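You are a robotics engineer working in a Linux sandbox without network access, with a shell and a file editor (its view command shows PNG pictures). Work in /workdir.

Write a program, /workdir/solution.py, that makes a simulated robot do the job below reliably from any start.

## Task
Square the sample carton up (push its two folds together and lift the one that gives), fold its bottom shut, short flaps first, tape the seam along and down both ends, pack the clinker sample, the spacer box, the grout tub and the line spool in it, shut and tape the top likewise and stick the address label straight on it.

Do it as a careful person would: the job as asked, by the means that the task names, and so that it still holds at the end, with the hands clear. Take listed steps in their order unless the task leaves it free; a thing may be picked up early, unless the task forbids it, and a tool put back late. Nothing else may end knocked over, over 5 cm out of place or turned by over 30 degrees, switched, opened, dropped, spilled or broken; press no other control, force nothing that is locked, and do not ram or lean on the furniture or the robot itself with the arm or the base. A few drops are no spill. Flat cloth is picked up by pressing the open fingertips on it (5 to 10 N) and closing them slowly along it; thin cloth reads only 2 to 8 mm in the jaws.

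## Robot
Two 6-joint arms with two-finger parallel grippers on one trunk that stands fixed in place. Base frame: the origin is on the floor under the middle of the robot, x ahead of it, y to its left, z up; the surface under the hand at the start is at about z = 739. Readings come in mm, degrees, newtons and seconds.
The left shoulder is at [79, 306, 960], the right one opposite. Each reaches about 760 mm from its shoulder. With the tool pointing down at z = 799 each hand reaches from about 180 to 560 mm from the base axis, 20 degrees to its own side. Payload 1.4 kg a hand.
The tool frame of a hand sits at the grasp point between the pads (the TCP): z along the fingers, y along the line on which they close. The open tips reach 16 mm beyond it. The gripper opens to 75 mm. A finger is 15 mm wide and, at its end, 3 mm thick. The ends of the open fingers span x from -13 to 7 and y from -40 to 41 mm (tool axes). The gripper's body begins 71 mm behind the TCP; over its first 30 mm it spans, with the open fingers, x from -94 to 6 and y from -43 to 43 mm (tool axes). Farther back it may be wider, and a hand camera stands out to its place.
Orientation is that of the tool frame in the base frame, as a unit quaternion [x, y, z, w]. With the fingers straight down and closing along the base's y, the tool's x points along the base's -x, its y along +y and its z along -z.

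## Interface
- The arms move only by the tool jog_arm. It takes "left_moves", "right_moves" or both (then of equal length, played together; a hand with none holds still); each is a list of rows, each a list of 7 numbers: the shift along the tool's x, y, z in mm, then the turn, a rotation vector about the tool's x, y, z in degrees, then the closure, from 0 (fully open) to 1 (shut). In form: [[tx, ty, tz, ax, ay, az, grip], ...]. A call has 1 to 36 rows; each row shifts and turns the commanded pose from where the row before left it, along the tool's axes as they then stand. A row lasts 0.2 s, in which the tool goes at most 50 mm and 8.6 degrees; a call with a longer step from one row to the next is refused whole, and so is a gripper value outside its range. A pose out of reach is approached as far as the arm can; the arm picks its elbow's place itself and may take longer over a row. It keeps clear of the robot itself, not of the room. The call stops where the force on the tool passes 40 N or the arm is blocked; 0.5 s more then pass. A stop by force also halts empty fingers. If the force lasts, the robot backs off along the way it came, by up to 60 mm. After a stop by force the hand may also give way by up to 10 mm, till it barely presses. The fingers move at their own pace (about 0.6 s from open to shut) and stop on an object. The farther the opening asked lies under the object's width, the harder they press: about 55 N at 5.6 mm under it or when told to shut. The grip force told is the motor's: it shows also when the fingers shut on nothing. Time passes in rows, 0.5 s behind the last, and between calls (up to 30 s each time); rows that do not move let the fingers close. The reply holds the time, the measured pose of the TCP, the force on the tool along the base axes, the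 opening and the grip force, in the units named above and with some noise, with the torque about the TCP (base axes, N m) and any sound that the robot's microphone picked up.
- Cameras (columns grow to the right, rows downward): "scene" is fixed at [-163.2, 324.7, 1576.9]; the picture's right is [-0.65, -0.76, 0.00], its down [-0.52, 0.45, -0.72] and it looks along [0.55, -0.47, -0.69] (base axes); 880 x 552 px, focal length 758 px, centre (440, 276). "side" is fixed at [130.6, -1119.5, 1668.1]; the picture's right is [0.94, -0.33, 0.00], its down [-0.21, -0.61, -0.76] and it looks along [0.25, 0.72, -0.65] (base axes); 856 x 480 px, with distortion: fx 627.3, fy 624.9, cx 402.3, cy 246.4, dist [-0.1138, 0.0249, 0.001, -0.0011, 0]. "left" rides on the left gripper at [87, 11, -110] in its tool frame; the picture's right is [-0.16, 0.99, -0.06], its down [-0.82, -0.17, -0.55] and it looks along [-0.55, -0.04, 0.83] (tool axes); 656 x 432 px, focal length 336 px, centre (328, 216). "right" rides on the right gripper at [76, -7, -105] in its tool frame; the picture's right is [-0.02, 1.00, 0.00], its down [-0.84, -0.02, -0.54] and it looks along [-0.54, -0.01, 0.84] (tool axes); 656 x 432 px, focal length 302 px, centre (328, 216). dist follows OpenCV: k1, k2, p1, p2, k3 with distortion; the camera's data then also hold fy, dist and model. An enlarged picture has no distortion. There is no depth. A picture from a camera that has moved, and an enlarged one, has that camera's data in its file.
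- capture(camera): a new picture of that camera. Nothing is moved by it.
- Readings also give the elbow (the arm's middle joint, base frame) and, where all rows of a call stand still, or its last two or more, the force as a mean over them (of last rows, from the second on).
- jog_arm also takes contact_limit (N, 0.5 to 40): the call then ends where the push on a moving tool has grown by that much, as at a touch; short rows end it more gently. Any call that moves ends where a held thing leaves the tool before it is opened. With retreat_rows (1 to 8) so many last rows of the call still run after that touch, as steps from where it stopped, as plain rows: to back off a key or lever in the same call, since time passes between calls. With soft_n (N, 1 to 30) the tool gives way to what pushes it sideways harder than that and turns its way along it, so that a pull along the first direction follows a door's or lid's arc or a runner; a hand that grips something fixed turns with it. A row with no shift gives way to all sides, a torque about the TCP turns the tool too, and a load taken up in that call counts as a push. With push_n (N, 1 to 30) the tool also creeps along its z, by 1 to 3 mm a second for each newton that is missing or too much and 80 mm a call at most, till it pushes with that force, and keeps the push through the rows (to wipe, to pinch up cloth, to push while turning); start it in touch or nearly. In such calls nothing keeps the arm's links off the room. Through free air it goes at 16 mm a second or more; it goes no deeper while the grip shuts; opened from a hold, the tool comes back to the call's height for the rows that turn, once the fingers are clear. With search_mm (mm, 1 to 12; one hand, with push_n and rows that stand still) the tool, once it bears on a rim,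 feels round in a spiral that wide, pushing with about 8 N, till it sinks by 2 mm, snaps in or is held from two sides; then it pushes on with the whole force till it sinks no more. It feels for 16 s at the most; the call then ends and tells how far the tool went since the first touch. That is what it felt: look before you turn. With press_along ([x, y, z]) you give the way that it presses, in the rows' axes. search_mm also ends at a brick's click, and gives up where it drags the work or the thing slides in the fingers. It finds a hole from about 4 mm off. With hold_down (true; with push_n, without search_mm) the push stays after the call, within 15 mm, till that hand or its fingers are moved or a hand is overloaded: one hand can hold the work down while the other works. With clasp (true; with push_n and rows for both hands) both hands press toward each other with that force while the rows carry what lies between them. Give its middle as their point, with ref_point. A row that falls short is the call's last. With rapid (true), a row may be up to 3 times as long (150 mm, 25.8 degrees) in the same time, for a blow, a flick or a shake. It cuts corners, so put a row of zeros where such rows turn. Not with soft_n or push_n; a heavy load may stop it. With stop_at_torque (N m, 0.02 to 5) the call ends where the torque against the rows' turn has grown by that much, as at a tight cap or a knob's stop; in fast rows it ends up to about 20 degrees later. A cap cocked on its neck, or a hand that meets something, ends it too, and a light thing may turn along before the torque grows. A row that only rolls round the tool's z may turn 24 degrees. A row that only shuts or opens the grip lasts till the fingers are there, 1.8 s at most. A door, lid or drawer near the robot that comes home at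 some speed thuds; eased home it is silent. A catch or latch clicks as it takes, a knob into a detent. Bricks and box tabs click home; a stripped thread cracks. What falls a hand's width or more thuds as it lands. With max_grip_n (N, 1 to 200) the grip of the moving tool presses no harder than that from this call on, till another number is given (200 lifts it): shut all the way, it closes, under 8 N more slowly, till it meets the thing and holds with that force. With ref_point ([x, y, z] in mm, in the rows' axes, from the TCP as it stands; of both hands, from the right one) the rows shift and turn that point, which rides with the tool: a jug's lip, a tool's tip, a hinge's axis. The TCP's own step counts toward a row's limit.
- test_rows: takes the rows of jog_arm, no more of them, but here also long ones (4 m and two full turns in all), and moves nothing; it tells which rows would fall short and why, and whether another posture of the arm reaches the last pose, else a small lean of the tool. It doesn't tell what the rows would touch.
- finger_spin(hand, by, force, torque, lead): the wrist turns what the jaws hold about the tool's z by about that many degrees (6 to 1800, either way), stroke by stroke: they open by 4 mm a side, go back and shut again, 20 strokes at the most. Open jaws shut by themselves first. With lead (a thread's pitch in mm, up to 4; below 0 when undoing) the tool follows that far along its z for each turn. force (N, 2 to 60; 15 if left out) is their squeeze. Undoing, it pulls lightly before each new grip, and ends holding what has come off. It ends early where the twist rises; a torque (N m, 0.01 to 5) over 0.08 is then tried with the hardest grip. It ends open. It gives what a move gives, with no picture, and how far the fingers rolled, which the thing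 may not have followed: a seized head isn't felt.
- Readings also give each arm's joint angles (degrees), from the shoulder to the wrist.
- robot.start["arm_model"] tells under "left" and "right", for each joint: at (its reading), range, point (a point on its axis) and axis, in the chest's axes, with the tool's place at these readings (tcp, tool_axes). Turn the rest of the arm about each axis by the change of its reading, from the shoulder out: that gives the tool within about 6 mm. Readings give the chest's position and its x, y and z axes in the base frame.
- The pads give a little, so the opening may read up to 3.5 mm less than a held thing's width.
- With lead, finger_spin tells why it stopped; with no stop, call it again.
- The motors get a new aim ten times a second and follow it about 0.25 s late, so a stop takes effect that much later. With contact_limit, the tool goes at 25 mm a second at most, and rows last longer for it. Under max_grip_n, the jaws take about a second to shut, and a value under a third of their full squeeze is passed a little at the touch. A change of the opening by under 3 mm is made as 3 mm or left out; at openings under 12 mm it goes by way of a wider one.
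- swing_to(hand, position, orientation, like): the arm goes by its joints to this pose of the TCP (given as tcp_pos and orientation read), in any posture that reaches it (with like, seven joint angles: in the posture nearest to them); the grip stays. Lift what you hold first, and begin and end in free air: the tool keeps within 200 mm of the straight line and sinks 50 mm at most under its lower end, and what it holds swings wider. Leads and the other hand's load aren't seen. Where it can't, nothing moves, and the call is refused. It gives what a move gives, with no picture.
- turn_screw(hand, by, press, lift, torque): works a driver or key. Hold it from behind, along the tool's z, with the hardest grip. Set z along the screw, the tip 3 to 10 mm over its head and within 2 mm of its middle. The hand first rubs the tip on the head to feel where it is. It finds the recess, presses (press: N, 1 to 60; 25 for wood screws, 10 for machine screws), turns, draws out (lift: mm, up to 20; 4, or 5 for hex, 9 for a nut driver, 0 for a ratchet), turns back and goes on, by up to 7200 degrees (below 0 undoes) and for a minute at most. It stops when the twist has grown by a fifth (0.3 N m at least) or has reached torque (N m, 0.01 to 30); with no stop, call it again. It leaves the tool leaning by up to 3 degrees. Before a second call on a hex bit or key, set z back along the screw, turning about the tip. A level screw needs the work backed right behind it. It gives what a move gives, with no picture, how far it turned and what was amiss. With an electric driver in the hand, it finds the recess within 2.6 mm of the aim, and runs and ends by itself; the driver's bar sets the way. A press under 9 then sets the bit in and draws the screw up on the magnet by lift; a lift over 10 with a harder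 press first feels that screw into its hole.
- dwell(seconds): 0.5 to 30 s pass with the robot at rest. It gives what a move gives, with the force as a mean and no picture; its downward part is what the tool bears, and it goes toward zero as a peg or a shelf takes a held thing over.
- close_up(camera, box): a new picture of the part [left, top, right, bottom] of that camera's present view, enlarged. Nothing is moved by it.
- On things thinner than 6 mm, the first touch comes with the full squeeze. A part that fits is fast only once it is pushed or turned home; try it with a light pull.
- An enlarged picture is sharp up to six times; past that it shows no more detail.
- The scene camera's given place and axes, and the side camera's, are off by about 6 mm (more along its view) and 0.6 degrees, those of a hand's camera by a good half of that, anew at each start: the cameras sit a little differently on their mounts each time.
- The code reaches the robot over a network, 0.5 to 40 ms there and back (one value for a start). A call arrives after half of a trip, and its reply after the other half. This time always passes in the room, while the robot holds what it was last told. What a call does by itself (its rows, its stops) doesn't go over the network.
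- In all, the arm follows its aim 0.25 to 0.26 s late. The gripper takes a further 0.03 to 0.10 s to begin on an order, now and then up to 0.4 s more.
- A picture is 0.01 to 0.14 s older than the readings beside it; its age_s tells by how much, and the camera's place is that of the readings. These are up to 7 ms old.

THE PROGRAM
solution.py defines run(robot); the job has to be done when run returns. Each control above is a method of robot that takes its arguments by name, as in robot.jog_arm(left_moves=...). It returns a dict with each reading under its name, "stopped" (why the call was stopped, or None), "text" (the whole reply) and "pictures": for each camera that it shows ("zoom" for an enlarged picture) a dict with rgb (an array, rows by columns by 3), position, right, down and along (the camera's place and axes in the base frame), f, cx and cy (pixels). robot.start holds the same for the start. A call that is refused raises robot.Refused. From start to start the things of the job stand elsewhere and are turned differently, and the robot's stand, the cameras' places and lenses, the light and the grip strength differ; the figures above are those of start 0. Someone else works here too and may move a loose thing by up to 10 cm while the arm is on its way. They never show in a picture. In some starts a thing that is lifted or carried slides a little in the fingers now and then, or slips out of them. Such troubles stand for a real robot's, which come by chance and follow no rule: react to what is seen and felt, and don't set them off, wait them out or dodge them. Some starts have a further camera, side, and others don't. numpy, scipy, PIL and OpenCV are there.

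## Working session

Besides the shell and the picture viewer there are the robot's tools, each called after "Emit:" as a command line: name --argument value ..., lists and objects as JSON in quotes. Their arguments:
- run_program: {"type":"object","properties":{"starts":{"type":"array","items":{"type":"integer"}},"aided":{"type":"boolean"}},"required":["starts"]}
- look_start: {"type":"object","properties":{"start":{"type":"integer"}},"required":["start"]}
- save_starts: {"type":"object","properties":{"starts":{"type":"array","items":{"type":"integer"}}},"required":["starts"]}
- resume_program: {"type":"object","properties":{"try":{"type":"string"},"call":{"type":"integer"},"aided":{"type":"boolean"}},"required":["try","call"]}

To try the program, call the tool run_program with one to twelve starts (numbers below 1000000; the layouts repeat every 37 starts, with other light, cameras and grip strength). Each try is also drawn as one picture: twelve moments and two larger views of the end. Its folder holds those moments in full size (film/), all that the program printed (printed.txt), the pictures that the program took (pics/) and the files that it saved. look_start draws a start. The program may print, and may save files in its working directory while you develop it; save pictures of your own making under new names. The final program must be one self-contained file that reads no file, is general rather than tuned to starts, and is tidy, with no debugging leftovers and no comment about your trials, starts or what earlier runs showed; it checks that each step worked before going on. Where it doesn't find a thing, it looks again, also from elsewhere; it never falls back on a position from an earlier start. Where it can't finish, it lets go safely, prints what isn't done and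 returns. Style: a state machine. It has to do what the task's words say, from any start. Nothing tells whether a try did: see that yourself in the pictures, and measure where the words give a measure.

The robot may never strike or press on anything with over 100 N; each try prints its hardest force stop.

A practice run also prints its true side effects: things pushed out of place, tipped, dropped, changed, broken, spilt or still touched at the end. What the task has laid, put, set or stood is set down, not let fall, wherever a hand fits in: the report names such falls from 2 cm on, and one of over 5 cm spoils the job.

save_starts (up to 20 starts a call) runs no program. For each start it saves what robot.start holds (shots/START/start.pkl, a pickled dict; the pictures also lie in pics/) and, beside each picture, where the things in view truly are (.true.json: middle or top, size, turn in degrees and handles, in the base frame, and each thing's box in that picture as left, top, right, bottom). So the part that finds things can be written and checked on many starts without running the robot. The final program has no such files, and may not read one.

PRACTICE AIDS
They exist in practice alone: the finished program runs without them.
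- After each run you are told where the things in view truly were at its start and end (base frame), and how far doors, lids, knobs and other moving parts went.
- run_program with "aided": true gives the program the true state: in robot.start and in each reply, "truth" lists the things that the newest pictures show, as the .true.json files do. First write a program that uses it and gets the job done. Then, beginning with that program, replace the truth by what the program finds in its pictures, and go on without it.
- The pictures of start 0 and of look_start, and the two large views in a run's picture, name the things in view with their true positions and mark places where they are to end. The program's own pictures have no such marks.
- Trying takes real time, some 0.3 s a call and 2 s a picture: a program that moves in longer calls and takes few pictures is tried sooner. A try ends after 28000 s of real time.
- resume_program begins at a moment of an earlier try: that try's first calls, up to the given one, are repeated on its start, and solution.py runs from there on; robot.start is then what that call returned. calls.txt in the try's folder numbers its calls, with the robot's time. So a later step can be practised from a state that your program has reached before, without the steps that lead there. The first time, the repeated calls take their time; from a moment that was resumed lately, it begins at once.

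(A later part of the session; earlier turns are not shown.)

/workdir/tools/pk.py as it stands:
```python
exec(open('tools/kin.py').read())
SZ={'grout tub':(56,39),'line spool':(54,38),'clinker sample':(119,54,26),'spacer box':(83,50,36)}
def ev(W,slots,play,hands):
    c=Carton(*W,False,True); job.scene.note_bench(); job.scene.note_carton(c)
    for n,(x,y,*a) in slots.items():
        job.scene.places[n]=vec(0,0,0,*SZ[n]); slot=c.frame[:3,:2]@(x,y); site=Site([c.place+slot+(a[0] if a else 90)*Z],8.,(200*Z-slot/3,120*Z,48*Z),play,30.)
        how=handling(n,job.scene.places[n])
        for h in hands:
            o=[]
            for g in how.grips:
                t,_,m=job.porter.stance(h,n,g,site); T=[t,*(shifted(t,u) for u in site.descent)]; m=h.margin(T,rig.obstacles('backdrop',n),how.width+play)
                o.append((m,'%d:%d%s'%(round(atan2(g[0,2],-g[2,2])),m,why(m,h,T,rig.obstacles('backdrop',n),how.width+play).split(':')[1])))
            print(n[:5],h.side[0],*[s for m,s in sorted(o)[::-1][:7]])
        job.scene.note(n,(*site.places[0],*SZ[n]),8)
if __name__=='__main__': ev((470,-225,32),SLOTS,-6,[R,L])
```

View /workdir/runs/102_start271/film.png

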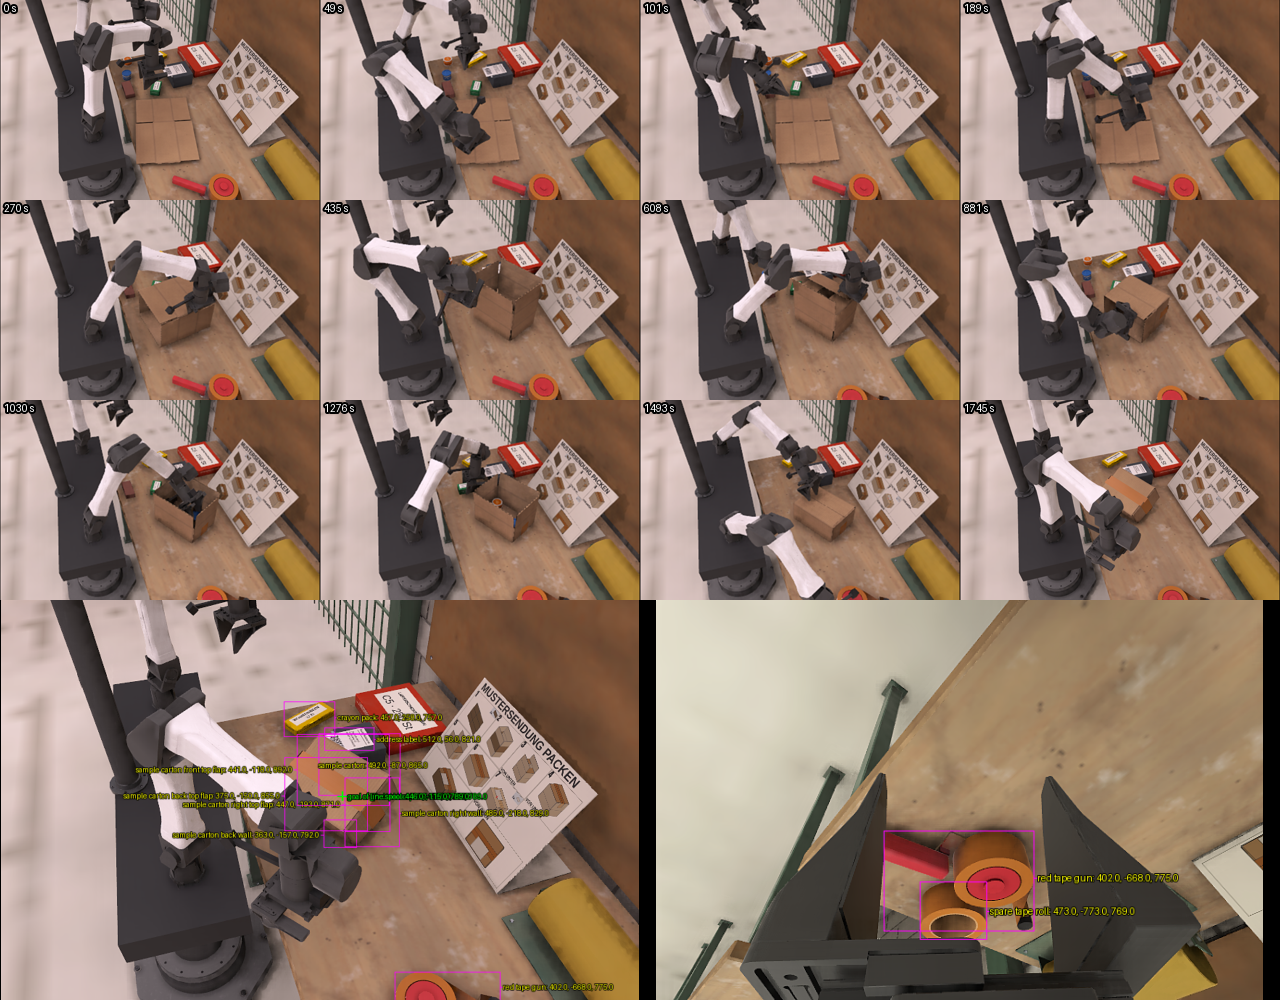

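```bash
cd /workdir && cat tools/tr.sh; for d in runs/102_start* runs/099_start* runs/097_start*; do echo -n "$d: "; awk '/<genexpr><tape L\(/{last=$0} /<genexpr><leave L\(/{ if (prev ~ /<genexpr><tape R/ && pp ~ /tape_end/) {sub(/.*<tape /,"",last); l=$0; sub(/.*<leave /,"",l); printf "%s -> %s | ", last, l} } {pp=prev; prev=$0}' $d/trace.txt; echo; done | sed 's/  */ /g' | cut -c1-220
```

```text
#!/bin/bash
# tr.sh start from to [j]: trace lines of the last run of a start
cd /workdir; d=$(ls -d runs/*_start$1 | tail -1); awk -v a=$2 -v b=$3 '$1>=a && $1<=b' $d/trace.txt | (if [ -z "$4" ]; then cut -d'|' -f1; else cat; fi) | sed 's/ -0\b/ 0/g; s/w0\.0//g; s/ F [0? ]\{7\} / /; s/\(w[0-9][0-9]\)\.[0-9]/\1/g'
runs/102_start260: L(69 78 51)e(3 3 -10)f(-1 2 17)w0.0 | (25 50 74 8 35 42)(26 56 77 17 44 38) -> L(66 77 89)e(0 2 -2)f(0 -1 -1)w0.0 | (26 47 70 13 34 42)(26 47 69 14 34 42) | 
runs/102_start261: L(65 78 49)e(-1 2 -11)f(-1 0 16)w0.0 | (30 54 65 9 38 38)(30 61 69 18 47 34) -> L(66 76 88)e(0 0 -2)f(0 0 0)w0.0 | (30 52 60 14 37 38)(30 52 60 14 37 38) | L(66 78 47)e(0 3 -13)f(-1 0 16)w0.0 | (29 65 
runs/102_start262: L(66 77 51)e(0 2 -8)f(1 1 17)w0.0 | (29 53 63 17 37 34)(29 60 67 26 46 30) -> L(66 77 89)e(1 1 -1)f(0 -1 0)w0.0 | (28 52 58 23 36 34)(29 52 58 23 36 34) | L(65 80 48)e(-1 4 -12)f(-1 1 16)w0.0 | (29 58 
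runs/102_start263: L(66 77 50)e(0 2 -10)f(-1 0 14)w0.0 r | (28 52 68 11 36 39)(28 59 72 19 45 35) -> L(66 75 89)e(0 0 -1)f(0 0 -1)w0.0 | (28 50 64 16 35 39)(28 50 64 16 35 39) | L(65 80 46)e(-1 4 -14)f(0 0 17)w0.0 | (30 
runs/102_start264: L(65 78 50)e(-1 2 -10)f(0 2 17)w0.0 | (30 53 66 14 37 39)(29 59 70 22 47 35) -> L(65 77 89)e(0 1 -1)f(-1 0 0)w0.0 | (29 51 62 18 36 40)(29 50 61 19 37 39) | 
runs/102_start265: L(66 78 49)e(0 2 -11)f(-1 1 15)w0.0 | (29 50 73 6 37 39)(29 56 77 15 45 35) -> L(66 76 90)e(0 1 -1)f(0 1 -1)w0.0 | (29 48 70 10 36 39)(29 47 69 11 36 39) | 
runs/102_start266: L(64 78 49)e(-2 2 -11)f(-2 3 16)w0.0 | (33 52 66 9 38 39)(33 58 70 18 47 35) -> L(65 77 89)e(-1 1 -1)f(1 0 -2)w0.0 | (33 50 62 14 37 39)(32 49 61 14 37 39) | L(65 79 46)e(-1 3 -14)f(-1 0 16)w0.0 | (33 
runs/102_start267: L(65 77 51)e(0 1 -9)f(0 1 17)w0.0 | (30 56 60 17 38 42)(30 62 63 27 47 37) -> L(66 77 89)e(0 1 -1)f(-1 1 0)w0.0 | (29 54 54 24 37 42)(29 53 54 24 37 42) | L(65 79 48)e(-1 3 -12)f(1 1 17)w0.0 | (30 60 6
runs/102_start268: 
runs/102_start269: L(64 78 50)e(-2 2 -10)f(-1 2 16)w0.0 r | (31 49 72 6 39 38)(31 55 75 16 48 34) -> L(66 76 91)e(1 0 0)f(-2 2 0)w0.0 | (31 47 67 12 38 38)(31 46 67 12 39 38) | L(64 79 47)e(-2 4 -13)f(0 1 16)w0.0 | (31 5
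runs/102_start270: L(65 77 49)e(0 2 -11)f(1 0 17)w0.0 | (33 54 62 14 35 41)(33 60 66 23 44 37) -> L(65 76 89)e(-1 1 -1)f(-1 1 -1)w0.0 | (33 52 57 19 34 41)(33 52 57 19 34 41) | L(66 80 45)e(0 4 -14)f(1 0 16)w0.0 | (33 56
runs/102_start271: L(66 77 49)e(0 2 -11)f(1 1 16)w0.0 | (28 52 66 12 34 39)(28 59 70 21 44 35) -> L(65 77 89)e(0 1 -1)f(1 -1 0)w0.0 | (28 50 63 17 34 40)(28 50 61 18 34 39) | L(64 80 46)e(-2 4 -14)f(0 -2 15)w0.0 | (29 60
runs/099_start235: L(66 78 51)e(0 3 -9)f(1 1 17)w0.0 | (28 55 63 16 36 34)(28 62 67 24 46 30) -> L(67 77 89)e(1 1 -2)f(-2 3 -1)w0.0 | (27 53 59 20 36 35)(27 53 59 20 36 34) | L(65 80 48)e(-1 4 -12)f(-1 -1 15)w0.0 | (29 6
runs/099_start242: L(66 77 50)e(0 2 -10)f(-2 1 16)w0.0 | (26 52 69 10 35 34)(26 58 73 19 44 29) -> L(65 77 89)e(-1 2 -1)f(0 0 0)w0.0 | (26 49 66 15 34 34)(26 49 65 16 34 34) | L(66 78 47)e(0 3 -13)f(1 0 15)w0.0 | (27 58 
runs/099_start244: L(65 77 48)e(-1 1 -12)f(1 -1 18)w0.0 | (32 53 68 5 37 41)(32 59 72 15 46 37) -> L(66 77 87)e(0 1 -3)f(0 1 -1)w0.0 | (32 50 64 10 36 41)(32 50 63 11 36 41) | L(64 79 45)e(-2 3 -15)f(2 1 16)w0.0 | (34 61
runs/099_start246: 
runs/099_start248: L(65 77 48)e(0 2 -11)f(0 -2 15)w0.0 r | (28 52 68 10 35 35)(28 58 72 17 44 31) -> L(66 76 89)e(1 0 -1)f(-1 0 0)w0.0 | (28 50 63 15 34 35)(27 49 63 15 34 35) | L(65 79 45)e(-1 4 -15)f(-2 -1 15)w0.0 | (2
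runs/099_start253: L(64 77 50)e(-2 1 -10)f(0 2 17)w0.0 | (26 50 73 9 35 36)(26 57 76 18 44 32) -> L(65 75 92)e(-1 0 1)f(1 -2 0)w0.0 | (26 48 68 15 34 36)(26 48 68 15 34 36) | L(64 80 48)e(-2 4 -12)f(0 0 16)w0.0 | (26 59 
runs/099_start254: L(65 78 50)e(-1 3 -10)f(0 2 17)w0.0 | (29 52 69 11 37 36)(29 58 73 19 46 32) -> L(66 76 91)e(0 1 1)f(0 0 0)w0.0 | (29 49 64 16 36 36)(29 49 65 16 36 37) | L(64 81 48)e(-2 5 -12)f(0 1 17)w0.0 | (30 59 7
runs/099_start255: L(64 78 51)e(-2 2 -9)f(1 1 16)w0.0 | (33 52 67 11 38 38)(33 59 71 20 47 34) -> L(65 76 90)e(-1 1 -1)f(0 0 0)w0.0 | (33 50 62 16 37 38)(33 50 62 16 37 38) | L(64 80 47)e(-2 4 -12)f(0 -1 15)w0.0 r | (35 
runs/099_start256: L(66 77 50)e(0 1 -10)f(0 -1 16)w0.0 | (30 55 68 -3 30 43)(30 62 72 7 37 39) -> L(66 77 91)e(0 0 0)f(1 -1 -2)w0.0 | (30 53 65 2 29 43)(30 52 65 2 29 43) | L(65 79 48)e(-1 3 -12)f(1 0 17)w0.0 | (32 64 63
runs/099_start257: L(66 78 49)e(0 2 -11)f(1 0 17)w0.0 | (28 52 67 12 35 35)(28 58 71 21 44 32) -> L(67 76 88)e(1 1 -2)f(-1 -1 -1)w0.0 | (28 50 62 18 34 36)(28 50 62 18 34 36) | L(65 80 47)e(-1 4 -13)f(0 0 16)w0.0 | (28 5
runs/099_start258: L(65 78 48)e(0 2 -12)f(-1 1 17)w0.0 | (29 54 66 11 37 36)(29 60 70 18 46 32) -> L(65 79 88)e(-1 3 -2)f(1 -3 0)w0.0 | (29 51 62 15 36 36)(29 51 62 15 36 36) | L(66 81 45)e(0 5 -15)f(1 1 16)w0.0 | (30 58
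runs/099_start259: L(65 78 47)e(0 2 -13)f(0 0 16)w0.0 | (30 50 72 2 35 43)(30 56 76 11 44 39) -> L(65 76 88)e(0 0 -2)f(1 0 0)w0.0 | (30 47 68 7 35 43)(30 47 68 7 35 43) | L(64 80 44)e(-2 5 -16)f(-1 1 14)w0.0 | (31 57 78 
runs/097_start229: L(64 78 50)e(-2 2 -10)f(-1 1 15)w0.0 | (33 52 67 9 38 38)(32 58 71 18 46 35) -> L(65 76 91)e(0 0 1)f(-1 0 0)w0.0 | (32 49 62 14 37 39)(32 49 62 14 37 39) | L(65 79 47)e(0 3 -13)f(1 -1 17)w0.0 | (33 60 
runs/097_start236: L(66 77 52)e(1 2 -9)f(1 0 17)w0.0 | (28 52 68 13 35 39)(28 59 71 22 44 35) -> L(66 77 90)e(0 1 0)f(0 0 1)w0.0 | (28 50 64 18 34 39)(28 50 63 19 34 39) | L(65 79 48)e(-1 3 -12)f(0 1 17)w0.0 | (29 59 74 
runs/097_start239: L(65 78 49)e(-1 2 -11)f(2 -3 17)w0.0 | (27 49 74 5 37 39)(27 55 77 14 46 35) -> L(67 77 89)e(1 1 -1)f(2 -4 0)w0.0 | (27 46 70 10 36 39)(27 46 69 11 36 39) | L(64 79 46)e(-2 3 -14)f(1 -1 14)w0.0 | (27 5
runs/097_start242: L(65 77 50)e(-1 1 -10)f(1 0 15)w0.0 | (26 52 68 12 34 33)(26 58 72 19 44 29) -> L(66 75 88)e(0 -1 -2)f(0 0 0)w0.0 | (26 50 64 16 33 33)(26 49 64 17 33 33) | 
runs/097_start245: L(69 83 48)e(-1 2 -12)f(-2 0 15)w0.0 | (25 51 66 14 33 36)(25 57 70 21 43 32) -> L(70 83 87)e(0 1 -3)f(-1 1 -1)w0.0 | (24 49 62 19 32 36)(24 49 61 19 32 36) | L(64 80 45)e(-2 4 -15)f(-1 -1 14)w0.0 | (2
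runs/097_start246: 
runs/097_start247: L(67 77 50)e(1 1 -10)f(0 0 15)w0.0 | (25 52 69 8 34 37)(25 58 73 17 43 33) -> L(65 76 89)e(0 0 -2)f(0 0 -1)w0.0 | (25 50 64 14 32 37)(25 49 64 14 33 37) | L(66 79 47)e(0 4 -13)f(-1 1 16)w0.0 | (26 60 7
runs/097_start248: 
runs/097_start249: L(66 77 48)e(1 2 -12)f(-1 1 16)w0.0 | (26 51 67 11 33 35)(26 57 72 19 43 31) -> L(67 76 89)e(1 0 -1)f(0 1 -1)w0.0 | (26 49 63 16 32 35)(26 48 63 16 33 35) | L(62 80 46)e(-3 4 -14)f(1 0 16)w0.0 | (26 54
runs/097_start250: L(66 77 50)e(0 2 -10)f(-1 3 16)w0.0 | (28 53 66 12 35 34)(28 59 70 20 44 30) -> L(67 77 91)e(1 1 0)f(1 -2 0)w0.0 | (28 51 63 17 34 34)(28 50 62 17 34 34) | L(65 79 48)e(-1 3 -12)f(1 1 17)w0.0 | (30 60 
runs/097_start251: L(64 77 50)e(-1 1 -10)f(0 -2 16)w0.0 | (31 52 66 10 39 40)(31 58 69 19 48 36) -> L(64 78 89)e(-2 2 -2)f(-1 0 0)w0.0 | (31 50 62 15 38 40)(31 50 61 16 38 40) | L(64 80 47)e(-2 4 -13)f(-1 -2 14)w0.0 | (3
runs/097_start252: L(67 78 51)e(1 2 -9)f(-1 -1 16)w0.0 | (33 51 70 7 39 44)(33 57 75 16 48 40) -> L(67 76 88)e(1 0 -2)f(0 0 0)w0.0 | (33 49 66 12 38 44)(33 48 66 12 38 44) | L(65 80 47)e(-1 4 -13)f(1 -2 16)w0.0 | (33 59 
```

```bash
cd /workdir && sed -n 1,60p src/h_poses.py; grep -n "TIP\b" src/a_base.py src/b_arm.py src/g_things.py | head; grep -n "def hand_balls" -A22 src/b_arm.py; grep -n "def pointing" -A8 src/a_base.py
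```

```text
# ---------------------------------------------------------------- ways of the hands

TIP = vec(-3, 0, 16)
TOP, END = 54.5, 114.0
CLASP = vec(-66, 0, 34)
LABEL = (-37.0, 0.0)
HELD_LABEL = pose((LABEL[0], 9, TOP + 74), rot(40 * X))


def touching(hand, point, axes, force=(0, 0, 0), spot=TIP):
    """The aim that puts a spot of the hand on a point and exerts a force there."""
    tool = pose(point - axes[:3, :3] @ spot, axes)
    return hand.pushing(tool, point, np.asarray(force, float)) if any(force) else as_aim(tool)


def on(hand, frame, point, axes, down=0.0, spot=TIP):
    """The same with the point and the axes given in a frame, pressing downward."""
    return touching(hand, apply(frame, point), frame[:3, :3] @ axes, -down * Z, spot)


def on_flap(box, across, y, aside, roll, droop=0, out=0):
    """The tool's pose on the back flap while that is in line with its wall."""
    return box @ pose(80 * across + vec(2, y, 110 + out), rot(droop * Y) @ pointing(-90, aside, roll))


def raising(lying, upright, y, aside, roll, droop, lean):
    """The way of a hand that takes a lying carton by its upper flap, rolls it upright and leaves it.

    The fingers start drooping against the flap and end leaning outward; the flap bends to suit.
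    """
    foot = vec(-84, 0, -upright.frame[2, 3])
    path = [on_flap(lying.frame, lying.across, y, aside, roll, droop, 50 - droop / 2)]
    for angle in range(0, 91, 10):
        frame = blend(lying.frame @ about(foot, 90 * Y), upright.frame, min(1, angle / 60)) @ about(foot, (angle - 90) * Y)
        tool = on_flap(frame, lying.across, y, aside, roll, max(0, droop - angle) + min(0, 90 - angle - lean))
        path.append(shifted(tool, 6 * (0 < angle < 90) * Z))
    return path + [on_flap(upright.frame, upright.across, y, aside, roll, -lean - 8, 52)]


def clasping(hand, stages):
    """The legs of clasping the carton by its end walls and leading it through stages (frame, point of touch, lean).

    The open hand sits astride a front corner, its outer finger pressing on the end wall.
    """
    def at(box, point, lean, force=0, out=0, back=0):
        axes = rot(-lean * Y) @ pointing(-90 * hand.way, 27, -90 * hand.way)
        point = apply(box, point + hand.way * (END + out) * Y + back * rot(-lean * Y)[:, 2])
        return touching(hand, point, box[:3, :3] @ axes, force * (0.1 * Z - hand.way * box[:3, 1]),
                        TIP + 37.5 * hand.way * np.sign(axes[1, 1]) * Y)

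    first, last = stages[0], stages[-1]
    return {"reach": [at(*first, 0, 25, 30), at(*first, 0, 12)], "clasp": [at(*first), at(*first, 6)],
            "lead": [at(*stage, 6) for stage in stages[1:]], "leave": [at(*last), at(*last, 0, 15), at(*last, 0, 25, 45)]}


def tipping(hand, box, pull, first, last):
    """The legs of pulling the carton's far edge near and rolling it over that edge; the hand's lean goes from first to last."""
    def point(angle):
115:def hand_balls(width):
116-    """Motor, palm and fingers as balls in the tool frame."""
117-    balls = [(-44, 0, z, 31) for z in (-115, -145, -175)]
118-    balls += [(x, y, -78, 14) for x in (-80, -44, -8) for y in (-32, 0, 32)]
119-    for way in (-1, 1):
120-        for back in (0, 0.25, 0.5, 0.75, 1):
121-            radius = 2 + 10 * back
122-            balls += [(x, way * (width / 2 + radius), 14 - 68 * back, radius)
123-                      for x in np.linspace(-11 - 71 * back, 7 - radius, 2 + int(2 * back))]
124-    return np.array(balls, float)
125-
126-
127-class Block:
128-    """A box, or a cylinder along its frame's z."""
129-
130-    def __init__(self, frame, size, colour=None):
131-        """The size of a box has three numbers, that of a cylinder two."""
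132-        self.frame, self.size, self.colour = frame, size, colour
133-        self.half = vec(size[0], size[-2], size[-1]) / 2
134-        self.rounding = self.half[0] if len(size) == 2 else 0.0
135-
136-    def moved(self, motion):
137-        return Block(motion @ self.frame, self.size, self.colour)
144:def pointing(yaw, pitch=0.0, roll=0.0):
145-    """Tool axes: fingers down, then raised by pitch toward the heading yaw, rolled about themselves."""
146-    return rot(yaw * Z) @ rot(-pitch * Y) @ np.diag([-1.0, 1.0, -1.0]) @ rot(roll * Z)
```

```bash
cd /workdir && grep -n "spacer\|Trouble\|down " runs/102_start260/log.txt | cut -c1-170 | head -48; echo; sed -n 1,62p runs/102_start268/log.txt | cut -c1-150
```

```text
5:  down 0 (0 0 -1) open 24
20:  down 0 (0 -1 0) open 24
39:  down 0 (0 0 0) open 24
50:  701 find spacer box (497 142 109) q0.54 err (0 0 0)
59:  down 0 (-2 -1 -8) open 19
64:  down 0 (0 0 0) open 22
68:  down 0 (-1 0 -1) open 22
73:  down 0 (-1 -1 0) open 18
77:  down 0 (-1 0 0) open 24
82:  1052 find spacer box (498 140 110) q0.61 err (0 0 0)
83:  miss spacer box left (0 0) q0.61
84:  down 0 (-2 0 -1) open 27
85:  1083 find spacer box (374 35 89) q0.63 err (0 0 0)
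86:  1099 find spacer box (374 36 89) q0.72 err (0 0 0)
87:  miss spacer box right (0 0) q0.56
88:  down 0 (-2 -1 -2) open 24
90:Trouble in trying to pack the spacer box: the right hand did not get the spacer box
94:  1147 find spacer box (359 -88 96) q0.51 err (0 0 0)
96:Trouble in trying to pack the spacer box: no hand can get at the spacer box
100:  1179 find spacer box (359 -89 95) q0.36 err (0 0 0)
101:  miss spacer box left (0 0) q0.04
102:  down 0 (3 -5 9) open 24
103:  down 7 (4 -5 9) open 24
104:  down -7 (3 -5 9) open 24
106:Trouble in trying to pack the spacer box: the left hand does not get down round the spacer box
110:  1229 find spacer box (360 -89 95) q0.39 err (0 0 0)
111:  miss spacer box right (0 -1) q0.28
112:  down 0 (0 -7 17) open 27
113:  down 7 (1 -3 18) open 27
114:  down -7 (2 -2 17) open 27
116:Trouble in trying to pack the spacer box: the right hand does not get down round the spacer box
120:  1283 find spacer box (359 -90 96) q0.37 err (0 0 0)
121:  miss spacer box right (0 -2) q0.26
122:  down 0 (1 -3 18) open 27
123:  down 7 (1 -2 17) open 27
124:  down -7 (2 -1 17) open 27
126:Trouble in trying to pack the spacer box: the right hand does not get down round the spacer box
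130:  1331 find spacer box (359 -89 95) q0.41 err (0 0 0)
131:  miss spacer box right (1 -1) q0.26
132:  down 0 (0 0 18) open 27
133:  down 7 (0 -1 18) open 27
134:  down -7 (1 -1 17) open 27
136:Trouble in trying to pack the spacer box: the right hand does not get down round the spacer box
140:  1381 find spacer box (359 -89 95) q0.41 err (0 0 0)
141:  miss spacer box right (0 -1) q0.23
142:  down 0 (2 -2 18) open 27
143:  down 7 (1 -1 19) open 27
144:  down -7 (1 0 17) open 27

1 SURVEY
142 CLEAR
  153 find tape gun (547 -406 51) q0.64 err (0 0 0)
  miss tape gun right (0 0) q0.73
  down 0 (0 -1 1) open 24
  182 find tape gun (473 -527 50) q0.56 err (0 0 0)
182 CLEAR
182 DRAW
  192 find clinker sample (220 161 89) q0.43 err (0 0 0)
  201 find sample carton (502 -72 9) q0.60 err (0 0 0)
201 CLEAR
  212 find spacer box (404 64 90) q0.55 err (0 0 0)
  miss spacer box left (0 0) q0.58
  down 0 (-1 0 0) open 24
  243 find spacer box (304 41 60) q0.44 err (0 0 0)
246 CLEAR
246 SQUARE
  258 find clinker sample (287 57 72) q0.57 err (0 0 0)
  269 find sample carton (501 -72 9) q0.59 err (0 0 0)
269 CLEAR
  at clear>park>bring>approach
Trouble in trying to square the carton up: no hand can get at the spacer box
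272 RECOVER
  288 track (501 -71 9) W2 (0 2 -1 0) q0.61 | true 
  297 find sample carton (501 -73 9) q0.58 err (0 0 0)
297 CLEAR
  at clear>park>bring>approach
Trouble in trying to square the carton up: no hand can get at the spacer box
300 RECOVER
  316 track (502 -72 9) W2 (1 2 -2 1) q0.62 | true 
  325 find sample carton (501 -73 9) q0.60 err (0 0 0)
325 CLEAR
  at clear>park>bring>approach
Trouble in trying to square the carton up: no hand can get at the spacer box
328 RECOVER
  344 track (501 -72 9) W2 (0 1 -2 1) q0.63 | true 
  353 find sample carton (501 -72 9) q0.60 err (0 0 0)
353 CLEAR
  at clear>park>bring>approach
Trouble in trying to square the carton up: no hand can get at the spacer box
356 RECOVER
  372 track (502 -72 8) W2 (1 1 -1 1) q0.63 | true 
  381 find sample carton (501 -72 9) q0.61 err (0 0 0)
381 CLEAR
  at clear>park>bring>approach
Trouble in trying to square the carton up: no hand can get at the spacer box
384 RECOVER
  400 track (502 -72 9) W2 (1 1 -2 1) q0.63 | true 
  409 find sample carton (502 -73 9) q0.59 err (0 0 0)
409 CLEAR
409 SQUARE
  creep -3.0
  creep -2.9
  creep 1.7
  creep -0.4
  at square
Trouble in trying to square the carton up: a fingertip slid off its fold
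449 RECOVER
  471 track (499 -35 7) W2 (0 2 -1 0) q0.64 | true 
  480 find sample carton (499 -35 7) q0.59 err (0 0 0)
480 CLEAR
480 DRAW
```

```bash
cd /workdir && cat src/g_things.py | sed -n 1,60p; sed -n 1,135p src/i_scene.py
```

```text
# ---------------------------------------------------------------- the things

def placed(x, y, yaw, z=0.0):
    return pose((x, y, z), rot(yaw * Z))


def cuboid(colour, x, y, yaw, length, width, height):
    return [Block(placed(x, y, yaw, height / 2), (length, width, height), colour)]


def drum(colour, core, share, x, y, yaw, diameter, height):
    """A cylinder whose top shows a smaller circle."""
    return [Block(placed(x, y, yaw, height / 2), (diameter, height), colour),
            Block(placed(x, y, yaw, height - 1), (share * diameter, 2), core)]


HANDLE, ROLLER = vec(-128, -28, 0), vec(106, -59, 0)


def tape_gun(x, y, yaw, upright):
    """The gun on its side or upright, by the middle of its roll; x points from the handle toward the head."""
    frame = placed(x, y, yaw, 58) @ pose(axes=rot(-6 * Y) @ rot(90 * X)) if upright else placed(x, y, yaw, 29)
    return [Block(frame, (108, 48), "orange"), Block(frame, (75, 50), "red"),
            Block(frame @ pose(HANDLE), (120, 19, 30), "red"), Block(frame @ pose(ROLLER), (24, 52), "dark")]


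def handle_turns(place, views):
    """The gun's round roll fits at any turn; these are its places with about the turn at which the views show its red handle."""
    def redness(yaw):
        roll, _, handle, _ = tape_gun(*place[:2], yaw, place[3])
        points = apply(handle.frame, np.outer(range(-50, 51, 10), X)) + np.outer((-40, 0, 40), rot(yaw * Z)[:, 1])[:, None]
        total = 0.0
        for view in views:
            rgb = view.colours(points)
            redder = np.clip(vec(-1, 2, -1) @ contrasts(rgb)[..., 1], 0, 1)
            total += np.mean(redder * (likeness(rgb[1], "red") > 0.15) * in_sight(view, points[1], [roll]))
        return total

    turn = max(range(-180, 180, 4), key=lambda turn: redness(place[2] + turn) if turn else 0.4 + 1.5 * redness(place[2]))
    return [(*place[:2], wrap(place[2] + turn + more), place[3]) for more in range(-10, 11, 5) if turn or not more]


def gun_balls():
    """The gun as balls in its own frame."""
    return np.vstack([[(27 * cos(a), 27 * sin(a), 0, 29) for a in range(0, 360, 45)],
                      string_of_balls(HANDLE - 48 * X, HANDLE + 48 * X, 14, 5),
                      string_of_balls(ROLLER - 16 * Z, ROLLER + 16 * Z, 12, 3), [(72, -36, 0, 22)]])


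def feeder(x, y, yaw):
    """The label feeder, by the middle of its label; x points from the label's free end into the feeder."""
    return [Block(placed(x, y, yaw, 75), (115, 77, 1), "white"),
            Block(placed(x, y, yaw, 37) @ pose(30 * X), (109, 118, 74), "dark")]


def bench_edge(x, y, yaw):
    return [Block(placed(x, y, yaw), (1, 900, 1))]



# ---------------------------------------------------------------- the scene

LINE_OF_SIGHT = unit((-0.3, 0, 0.95))


class Scene:
    """Where the things are, as last seen, and the ways to look at them."""

    def __init__(self, rig):
        self.rig, self.places, self.views = rig, {}, []
        self.carton = self.edge = None

    def note(self, name, place, floor=0.0):
        self.places[name] = vec(*place)
        self.rig.things[name] = [block.moved(pose(floor * Z)) for block in KINDS[name].shape(*place)]
        if name == CARTON:
            self.carton = Carton(*place, True, False, 2)

    def note_carton(self, carton):
        self.carton, self.rig.things[CARTON] = carton, carton.blocks()

    def survey(self):
        """Look over the bench from many sides, calibrate on these views and find the bench in them."""
        rig, views, postures = self.rig, [], []
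        rig.things = {"unseen": [Block(pose((600, 0, -39)), (900, 2000, 340)), Block(pose((820, 0, 111)), (400, 2000, 500))]}
        rig.right.travel(rig.right.chain.forward(vec(*SURVEY["right"][-1])), 0)
        for hand in rig.hands:
            for joints in SURVEY[hand.side]:
                hand.travel(hand.chain.forward(vec(*joints)), 0)
                hand.move(hand.aim)
                views.append(rig.see(hand.side))
                postures.append([rig.left.joints, rig.right.joints])
        for y in (130, -200, -530):
            views += rig.close_ups(vec(480, y, 0), 270)
        calibrate(rig, views, postures + postures[-1:] * (len(views) - len(postures)))
        self.edge = placed(*scan(bench_edge, (), np.arange(-14, 14, 0.5), views,
                                 lambda grid: (abs(grid[..., 1] + 200) < 3) & (grid[..., 0] < 430))[0])
        self.note_bench()
        return views

    def note_bench(self):
        """The bench counts as a little lower than it is; a slanted wall stands for all that is at its back."""
        backdrop = self.edge @ pose((400, 0, 0), rot(35 * Y)) @ pose((100, 0, 150))
        self.rig.things = {"bench": [Block(self.edge @ pose((400, 0, -60)), (800, 2000, 100))],
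                           "backdrop": [Block(backdrop, (200, 2000, 400))]}

    def clear_of(self, points, *but):
        """How far each point is from the nearest known thing on the bench."""
        blocks = self.rig.obstacles("bench", "backdrop", *but)
        return np.min([np.full(points.shape[:-1], 999.0), *(block.distance(points) for block in blocks)], axis=0)

    def find(self, name, views, radius=math.inf, least=0.35):
        """Look for a thing within a radius of its last place, also tipped over; tell whether it was found."""
        kind, last = KINDS[name], self.places.get(name)
        sizes = kind.sizes if last is None else last[3:]
        spread = [4, 4, 0.7 * np.ptp(kind.yaws[:2]), *(0.06 * (last is None) * size for size in sizes)]
        others = self.rig.obstacles("bench", "backdrop", name)

        def allowed(grid):
            coarse = self.clear_of(grid[::4, ::4] * (1, 1, 0) + 20 * Z, name) > 5
            near = True if last is None else np.linalg.norm(grid[..., :2] - last[:2], axis=-1) < radius
            return cv2.resize(np.uint8(coarse), grid.shape[1::-1]) * near * (apply(inverse(self.edge), grid)[..., 0] > 0)

        def fitted(*guess):
            middle = vec(*guess[:2], 20)
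            nearest = sorted((view for view in views if view.frames(middle)), key=lambda view: view.scale(middle))[:6]
            guesses = handle_turns(fit(kind.shape, guess, (9, 9, 3, 0), nearest, others)[0], nearest) if name == GUN else [guess]
            return max((fit(kind.shape, guess, spread, nearest, others) for guess in guesses), key=lambda result: result[1])

        def fits():
            if last is not None:
                yield fitted(*last)
            for form in (sizes,) if last is None or not kind.tipped else (sizes, kind.tipped(sizes)):
                yield from (fitted(*spot, *form) for spot in scan(kind.shape, form, kind.yaws, views, allowed))

        def merit(result):
            return result[1] - 0.05 * (last is not None and any(result[0][3:] != sizes))

        best, quality = best_of(fits(), merit, math.inf if last is None else 0.45)
        self.quality = quality
        if quality > least:
            self.note(name, best[0])
        return quality > least

    def review(self, names):
        """Note which of these things new pictures plainly show elsewhere; tell whether there are any."""
        views, moved = self.glance(vec(450, -170, 20), 400), False
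        for name in names:
            last, carton = self.places[name], self.carton
            if self.find(name, views, 130, 0.42) and norm(self.places[name][:2] - last[:2]) > 9:
                moved = True
            else:
                self.note(name, last)
                self.carton = carton
        return moved

    def viewpoint(self, hand, point, distance, turn=0, pitch=15):
        """A free pose from which the hand's camera looks at a point."""
        bearing = hand.bearing(point) + turn
        poses = (pose(point, pointing(bearing + aside, pitch + up)) @ pose(-hand.camera[:3, 3] - far * distance * LINE_OF_SIGHT)
                 for far in (1, 1.3, 0.85) for aside in (0, -25, 25, -50, 50) for up in (0, 15, -15, 30))
        return choose(poses, lambda tool: min(hand.margin([tool]), ball_clearance(hand.sweep([tool]), hand.other.body())),
                      "look at the work", enough=30, least=10)

    def look(self, hand, point, *stance):
        hand.travel(self.viewpoint(hand, point, *stance))
        hand.move(hand.aim)
        return self.rig.see(hand.side)

    def locate(self, name, hand):
        """Find a thing again, first from where the hand is and then from elsewhere; tell how far it has moved."""
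        last = self.places.get(name, vec(460, 300 * hand.way - 100))
        middle = vec(*last[:2], 20)
        views = [self.rig.see(hand.side), *self.rig.close_ups(middle, 250)]
        for turn, radius in ((0, 130), (35, 160), (-35, 250), (None, math.inf)):
            if self.find(name, views, radius):
                return norm(self.places[name][:2] - last[:2])
            if turn is not None:
                views.append(self.look(hand, middle, 380, turn))
        raise Trouble(f"the {name} is not to be seen")

    def miss(self, name, hand):
        """How far (x, y) a thing seems off its place to a hand's camera, which shares the arm's errors with the fingers."""
        place = self.places[name]
        spot, quality = fit(lambda x, y: KINDS[name].shape(x, y, *place[2:]), place[:2], (4, 4), [self.rig.see(hand.side)],
                            self.rig.obstacles("bench", "backdrop", name))
        print('  miss', name, hand.side, I((spot - place[:2]) @ hand.tool[:2, :2]), 'q%.2f' % quality)
        return (spot - place[:2]) * (quality > 0.45)

    def glance(self, centre, radius):
        """New pictures from where the hands are and from the fixed cameras."""
        return [*(self.rig.see(side) for side in SIDES), *self.rig.close_ups(centre, radius)]
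```

```bash
cd /workdir && tools/tr.sh 260 1095 1135 | cut -c1-200; ls runs/102_start260/f*.p* | tr '\n' ' '; echo; tools/tr.sh 268 205 260 | cut -c1-160; ls runs/102_start268/f*.p* | tr '\n' ' '; sed -n 60,119p src/g_things.py
```

```text
1095 <genexpr><settle R(42 258 26)e(0 1 0)f(-2 -1 0)w74   
1101 <genexpr><take R(41 258 -1)e(-1 1 -1)f(5 1 0)w71   
1103 <genexpr><settle R(40 257 -3)e(-2 0 -3)f(-1 -1 0)w71   
1105 <genexpr><settle R(43 259 -1)e(0 1 -2)f(2 1 -1)w71   
1107 <genexpr><take R(40 259 -46)e(-2 1 -2)f(-5 -2 1)w71   
1109 <genexpr><settle R(43 257 -46)e(0 -1 -2)f(3 1 0)w71   
1111 <genexpr><settle R(40 257 -49)e(-2 -1 -4)f(1 1 0)w71   
1113 <genexpr><grip R(42 258 -47)e(-1 0 -3)f(-1 0 0)   
1115 <genexpr><grip R(40 257 -49)e(-3 -1 -4)f(3 1 0)w72   
1117 <genexpr><take R(42 258 24)e(-1 0 -2)f(-1 -1 0)w72   
1119 <genexpr><back_off R(41 257 23)e(-1 0 -1)f(2 1 0)w72   
1121 <genexpr><back_off L(150 623 140)e(0 1 0)f(-1 0 0)w58   
1123 <genexpr><travel L(-57 469 300)e(-2 1 -1)f(2 0 -2)w75   
1126 <genexpr><travel R(-122 0 222)e(0 -1 0)f(2 -1 1)w75   
1128 <genexpr><travel R(-166 -3 221)e(1 1 1)f(1 0 -1)w75   
1131 <genexpr><inspect R(-166 -3 221)e(1 1 0)f(0 0 0)w75   
runs/102_start260/film.png 
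205 <genexpr><travel L(71 224 78)e(-1 -1 1)f(0 0 0)w75   
208 <genexpr><settle L(71 225 77)e(0 0 0)f(0 1 0)w75   
214 <genexpr><take L(47 225 77)e(0 -1 0)f(2 0 0)w69   
216 <genexpr><take L(2 225 78)e(0 0 1)f(1 0 0)w69   
218 <genexpr><grip L(-1 226 79)e(-3 1 2)f(0 0 0)w43   
220 <genexpr><take L(72 227 78)e(1 1 1)f(-1 -1 -1)w43   
222 <genexpr><travel L(72 203 185)e(0 0 1)f(-1 -1 -1)w43   
224 <genexpr><travel L(71 203 184)e(-1 0 0)f(-1 -1 -1)w43   
227 <genexpr><put L(24 202 184)e(2 -1 0)f(4 1 0)w43   
229 <genexpr><settle L(24 202 183)e(2 -1 -1)f(5 1 0)w43   
231 <genexpr><settle L(24 202 183)e(2 -1 0)f(4 1 0)w43   
233 <genexpr><put L(17 200 184)e(16 -3 0)f(11 2 0)w43   
235 <genexpr><put L(17 200 184)e(15 -3 0)f(14 1 -1)w43   
237 <genexpr><grip L(17 197 180)e(16 -6 -3)f(10 1 -1)w54   
239 <genexpr><put L(71 204 186)e(-1 1 2)f(-3 -2 -2)w54   
244 <genexpr><travel L(186 584 168)e(-2 1 2)f(-1 -1 2)w54   
247 <genexpr><travel L(201 245 -72)e(0 1 -1)f(1 0 0)   
249 <genexpr><travel L(78 212 -3)e(1 0 -1)f(2 0 -1)   
252 <genexpr><travel R(73 -203 -6)e(0 -1 0)f(-1 1 2)   
259 <genexpr><travel L(295 203 157)e(2 0 0)f(-1 2 0)w75   
runs/102_start268/film.png 

LEFT, RIGHT, FRONT, BACK = range(4)


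class Carton:
    """The carton's shape. Its frame sits in the middle of the tube: z to the end in work, y to the left wall.

    Flaps are listed left, right, front, back; 0 degrees is in line with the wall and 90 is shut.
    """

    def __init__(self, x, y, yaw, lying, sealed, corner=90.0, flaps=(0, 0, 0, 0)):
        self.place, self.lying, self.sealed, self.corner, self.flaps = vec(x, y, yaw), lying, sealed, corner, vec(*flaps)
        self.across = vec(sin(corner), -cos(corner), 0)
        if lying:
            self.frame = placed(x, y, yaw, 4) @ pose(axes=rot(-90 * Y)) @ pose(80 * self.across)
        else:
            self.frame = placed(x, y, yaw, 54.5 if sealed else 130.5)

    def moved(self, place):
        return Carton(*place, self.lying, self.sealed, self.corner, self.flaps)

    def wall(self, k):
        """The frame in the middle of a wall: x outward, z as the carton's."""
        side = vec(-self.across[1], self.across[0], 0)
        middle, outward = ((110 * Y, side), (-110 * Y, -side), (-80 * self.across, -X), (80 * self.across, X))[k]
        return self.frame @ pose(middle + 2 * outward, axes_zx(Z, outward))

    def flap(self, k, angle, end=1):
        length, hinge = (154, 46.5) if k < 2 else (214, 50.5)
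        return Block(self.wall(k) @ pose((-2, 0, end * hinge), rot(-end * angle * Y)) @ pose((2, 0, end * 40)), (4, length, 80))

    def blocks(self):
        """The flaps in work, the walls, and the other flaps unless it stands on them shut."""
        return ([self.flap(k, angle) for k, angle in enumerate(self.flaps)]
                + [Block(self.wall(k), (4, 160, 93) if k < 2 else (4, 220, 101)) for k in range(4)]
                + [self.flap(k, 90 * self.sealed, -1) for k in range(4) if self.lying or not self.sealed])


def flat_carton(x, y, yaw):
    return Carton(x, y, yaw, True, False, 2).blocks()


def on_its_side(sizes):
    return sizes[[0, 2, 1]]


Kind = collections.namedtuple("Kind", "shape sizes yaws tipped", defaults=(None,))
HALF_TURN = range(0, 180, 10)
KINDS = {
    "sample carton": Kind(flat_carton, (), range(-60, 61, 2)),
    "label feeder": Kind(feeder, (), range(-48, 49, 6)),
    "tape gun": Kind(tape_gun, (0,), range(-180, 180, 3), lambda upright: 1 - upright),
    "spare roll": Kind(functools.partial(drum, "orange", None, 0.74), (103, 49), [0]),
    "crayon pack": Kind(functools.partial(cuboid, "yellow"), (151, 60, 22), HALF_TURN),
    "grout tub": Kind(functools.partial(drum, "blue", "blue", 0.82), (54, 38), [0]),
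    "line spool": Kind(functools.partial(drum, None, "salmon", 0.8), (52, 37), [0]),
    "spacer box": Kind(functools.partial(cuboid, "green"), (80, 48, 35), HALF_TURN, on_its_side),
    "clinker sample": Kind(functools.partial(cuboid, "brick"), (115, 52, 25), HALF_TURN, on_its_side),
}
```

```bash
cd /workdir
grep -n "def hauling" -A16 src/h_poses.py; grep -n "def toppling" -A10 src/h_poses.py; cat exp/haul.py; cat tmp/pk.py; grep -n "^def choose" -B14 -A10 src/a_base.py; sed -n 135,221p src/i_scene.py
```

```text
206:def hauling(hand, start, goal, yaw, pitch, roll):
207-    """The legs of drawing the gun over the bench: the upper finger's pad bears on its roll, the lower finger hangs before that."""
208-    def at(place, up=0, force=(0, 0, 0)):
209-        axes, point = pointing(yaw, pitch, roll), apply(placed(*place[:2], yaw), (50 * cos(pitch) - 55, 0, 52 + up))
210-        return touching(hand, point, axes, force, TIP + 25 * np.sign(axes[2, 1]) * Y)
211-
212-    pull = 4 * unit(goal - start) - 7 * Z
213-    return {"reach": [at(start, 70), at(start, 8)],
214-            "draw": [at(start, 0, -7 * Z), *(at(place, 0, pull) for place in np.linspace(start, goal, 5))],
215-            "leave": [at(goal), at(goal, 70)]}
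216-
217-
218-def peeling(hand, place, pitch, twist):
219-    """The legs of taking the label by its free end and peeling it off the feeder; twist turns the tool against the label."""
220-    def at(x, z):
221-        return on(hand, placed(*place, 75), (x, 0, z), pointing(0, pitch) @ twist)
222-
198:def toppling(hand, gun, axes):
199-    """The legs of easing an upright gun over onto its side plate, by the top of its roll."""
200-    def at(y, z):
201-        return touching(hand, apply(gun, (0, y, z)), axes)
202-
203-    return {"reach": [at(-62, 160), at(-62, 92)], "push": [at(-28, 92), at(50, 103)], "leave": [at(50, 170)]}
204-
205-
206-def hauling(hand, start, goal, yaw, pitch, roll):
207-    """The legs of drawing the gun over the bench: the upper finger's pad bears on its roll, the lower finger hangs before that."""
208-    def at(place, up=0, force=(0, 0, 0)):

# dev: haul the gun with various pitches and put it back
def _dec(self,old=Job.decide):
    if self.scene.places[GUN][3]: return self.lay_gun
    return self.haul_test if self.to_do[0].startswith('haul') else self.tidy
Job.decide=_dec
def _sv(self,old=Job.survey):
    self.to_do[1:]=['haul 45','put back 1','haul 56','put back 2','haul 50','put the tape gun back']; out=old(self); self.scene.rig.things[CARTON]=self.scene.carton.blocks(); return out
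Job.survey=_sv
def haul_test(self):
    pitch=int(self.to_do[0][-2:]); del self.to_do[0]; hand=self.right; others=self.rig.obstacles("bench", "backdrop", GUN)
    if pitch==50:
        here=self.scene.places[GUN][:3]
        self.shift_gun(self.porter.free_places(GUN,vec(*here[:2],0)+sorted(itertools.product(range(-90,61,30),range(-120,121,30),(40,55,70,-90,-110)),key=lambda s:norm(s[:2])),outline(others)))
    here=self.scene.places[GUN][:3]; b=hand.bearing(here)
    goals=[here+d*vec(-cos(b+a),-sin(b+a),0) for d in (90,60,40) for a in (0,25,-25,45,-45)]
    goal=next(g for g in goals if block_clearance(carried(placed(*g),handling(GUN,here).balls[:8]),others)>0 and apply(inverse(self.scene.edge),(*g[:2],0))[0]>90)
    legs=choose((hauling(hand,here,goal,b,pitch,roll) for roll in (90,-90)),lambda l:hand.margin(whole(l),others,58),'haul',5)
    hand.reach(legs["reach"],58)
    for a in legs['draw']: hand.move(a,step=8,hold=1); print('  hauling',I((hand.tool-a.tool)[:3,3]),I(hand.force))
    print('  hauled',pitch,I(here),I(goal)); self.scene.note(GUN,(*goal,0)); hand.leave(legs["leave"]); self.scene.locate(GUN,hand)
    return self.decide
Job.haul_test=haul_test
# state at the last saved track of a run -> dry run from a given step: pk.py RUNDIR step
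import sys; sys.path[:0]=['/workdir/tools','/workdir']
a=sys.argv[1:]; sys.argv=sys.argv[:1]
import dry, glob; from dry import S,Rb,LAY,OUT
st=int(a[0].split('start')[1]); dry.K=st%37
D=S.load(sorted(glob.glob(a[0]+'/p*.pkl'))[-1]); T=D['things']
job=S.JOB=S.Job(Rb(st%37)); f=T['bench'][0].frame@S.pose((-400,0,0)); LAY[dry.K]['edge']=(*f[:2,3],S.heading(f[:3,0])); job.scene.survey()
for n,B in T.items():
    f=B[0].frame
    if n in S.KINDS and n!=S.CARTON: job.scene.note(n,S.vec(*f[:2,3],S.heading(f[:3,0]),*[0]*(n==S.GUN),*({5:2*B[0].half[1:],6:2*B[0].half}.get(len(LAY[dry.K][n]),()))))
job.scene.note_carton(D['carton']); job.work_place=min(S.WORK_PLACES,key=lambda w:S.norm(D['carton'].place-w)); job.gun_home=LAY[dry.K][S.GUN]; job.flaps_apart=True
job.to_do=list(S.STEPS[int(a[1]):]); job.survey=job.decide
for x in a[2:]: exec(x)
try: job.run()
except (S.Trouble,S.Halt) as e: print('FAIL',e)
print(*OUT)
34-
35-
36-def best_of(options, score, enough):
37-    """The first option that scores well enough, else the best one, with its score."""
38-    best, top = None, -math.inf
39-    for option in options:
40-        value = score(option)
41-        if value > top:
42-            best, top = option, value
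43-        if value >= enough:
44-            break
45-    return best, top
46-
47-
48:def choose(options, score, purpose, enough=15.0, least=-3.0):
49-    best, top = best_of(options, score, enough)
50-    if top < least:
51-        raise Trouble(f"there is no room to {purpose}")
52-    return best
53-
54-
55-# ---------------------------------------------------------------- geometry
56-
57-def vec(*values):
58-    return np.array(values, float)

    def track(self, shift=6.0, turn=2.5, corner=0.0, flaps=0.0, unknown=(), rivals=()):
        """Correct the carton's state by new pictures and tell whether it was found.

        The numbers tell how unsure each part of the state is; unknown flaps may stand at any angle;
        rivals are quite other states that it may be in.
        """
        self.views = self.glance(self.carton.frame[:3, 3], 260)
        spread = vec(shift, shift, turn, corner, flaps, flaps, flaps, flaps)
        cartons = [self.carton, *rivals]
        carton, quality = self.best_fit(cartons, spread)
        if quality < 0.38:
            offsets = itertools.product(range(-120, 121, 48), range(-120, 121, 48), (0, -20, 20))
            starts = (start.moved(start.place + offset) for offset, start in itertools.product(offsets, cartons))
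            elsewhere = self.best_fit([self.best_fit(starts, (16, 16, 8, 0, 0, 0, 0, 0))[0]], spread)
            if elsewhere[1] > quality + 0.07:
                carton, quality = elsewhere
        self.quality = quality
        if quality > 0.28:
            self.note_carton(carton)
            for k in unknown:
                self.expect({k: self.flap_angle(k)})
        return quality > 0.28

    def best_fit(self, cartons, spread):
        """Of some guesses at the carton, the one that can be fitted best to the last views, fitted, and how well."""
        others = self.rig.obstacles("bench", "backdrop", CARTON)

        def fitted(old):
            def carton_at(x, y, yaw, corner, *flaps):
                return Carton(x, y, yaw, old.lying, old.sealed, corner, flaps)

            state, quality = fit(lambda *state: carton_at(*state).blocks(), (*old.place, old.corner, *old.flaps), spread, self.views, others)
            return carton_at(*state), quality

        return max(map(fitted, cartons), key=lambda result: result[1])

    def flap_angle(self, k, benefit=0.08):
        """The angle at which a flap shows best; the expected one has the benefit of the doubt."""
        others = self.carton.blocks()
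        del others[k]
        fits = (fit(lambda angle: [self.carton.flap(k, angle)], [start], [2], self.views, others) for start in range(-18, 91, 6))
        return max((quality + benefit * (abs(angle - self.carton.flaps[k]) < 12), angle) for (angle,), quality in fits)[1]

    def contrast(self, spot, aside, outward):
        """How much a spot of the carton stands out from the card beside it in the last views that face it; None if unseen."""
        points = apply(self.carton.frame, np.outer((-1, 0, 1), aside)[:, None] + np.outer(range(-6, 7, 3), X) + spot)
        colours = [contrasts(view.colours(points)).mean(1) for view in self.views
                   if unit(apply(inverse(self.carton.frame), view.frame[:3, 3]) - spot) @ outward > (0.05 if outward[2] else 0.3)
                   and in_sight(view, points.reshape(-1, 3), self.rig.obstacles("bench", "backdrop")).all()]
        return max((min(norm(middle - one), norm(middle - other)) for one, middle, other in colours), default=None)

    def covered(self, spots, aside, outward=Z):
        """For each of the spots that is in sight, whether something other than card shows there."""
        return [value > 0.075 for value in (self.contrast(spot, aside, outward) for spot in spots) if value is not None]

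    def tape_shows(self):
        """Whether the last views show tape along the seam, and whether on each end wall, as far as that is in sight."""
        top = self.covered([(0, y, TOP + 2) for y in range(-90, 91, 30)], 45 * X)
        ends = (self.covered([(0, way * (END + 3), z) for z in (24, 30)], 45 * X, way * Y) for way in (1, -1))
        return 2 * sum(top) > len(top), *(any(end) or not end for end in ends)

    def label_shows(self):
        return any(self.covered([(x, y, TOP + 2) for x in (-40, -55) for y in (-20, 0, 20)], 85 * Y))

    def label_place(self, expected, spread):
        """The label's middle and turn (x, y, yaw) on the carton, if the last views show it near a pose, else None."""
        def blocks(*miss):
            return [Block(expected @ pose(miss[:3], rot(miss[3:])), (76, 114, 1))]

        miss, quality = fit(blocks, np.zeros(6), spread, self.views)
        seen_label(self, expected, miss, quality, blocks(*miss))
        return (*(inverse(self.carton.frame) @ blocks(*miss)[0].frame)[:2, 3], miss[5]) if quality > 0.3 else None

    def read_flaps(self):
        """Take the angles of all flaps from the last views; what lies under a folded flap is shut, and likely so under tape."""
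        self.expect(dict.fromkeys(range(4), 90))
        front = self.flap_angle(FRONT, 0.15 * self.tape_shows()[0])
        self.expect({FRONT: front, BACK: front})
        self.expect({BACK: self.flap_angle(BACK, 0.15 if front > 72 else 0.05)})
        for k in (LEFT, RIGHT) * int(self.carton.flaps[2:].max() < 22):
            self.expect({k: self.flap_angle(k, 0)})

    def expect(self, angles):
        """Take some flaps (number: angle) to stand otherwise."""
        old = self.carton
        self.note_carton(Carton(*old.place, old.lying, old.sealed, old.corner, [angles.get(*flap) for flap in enumerate(old.flaps)]))
```

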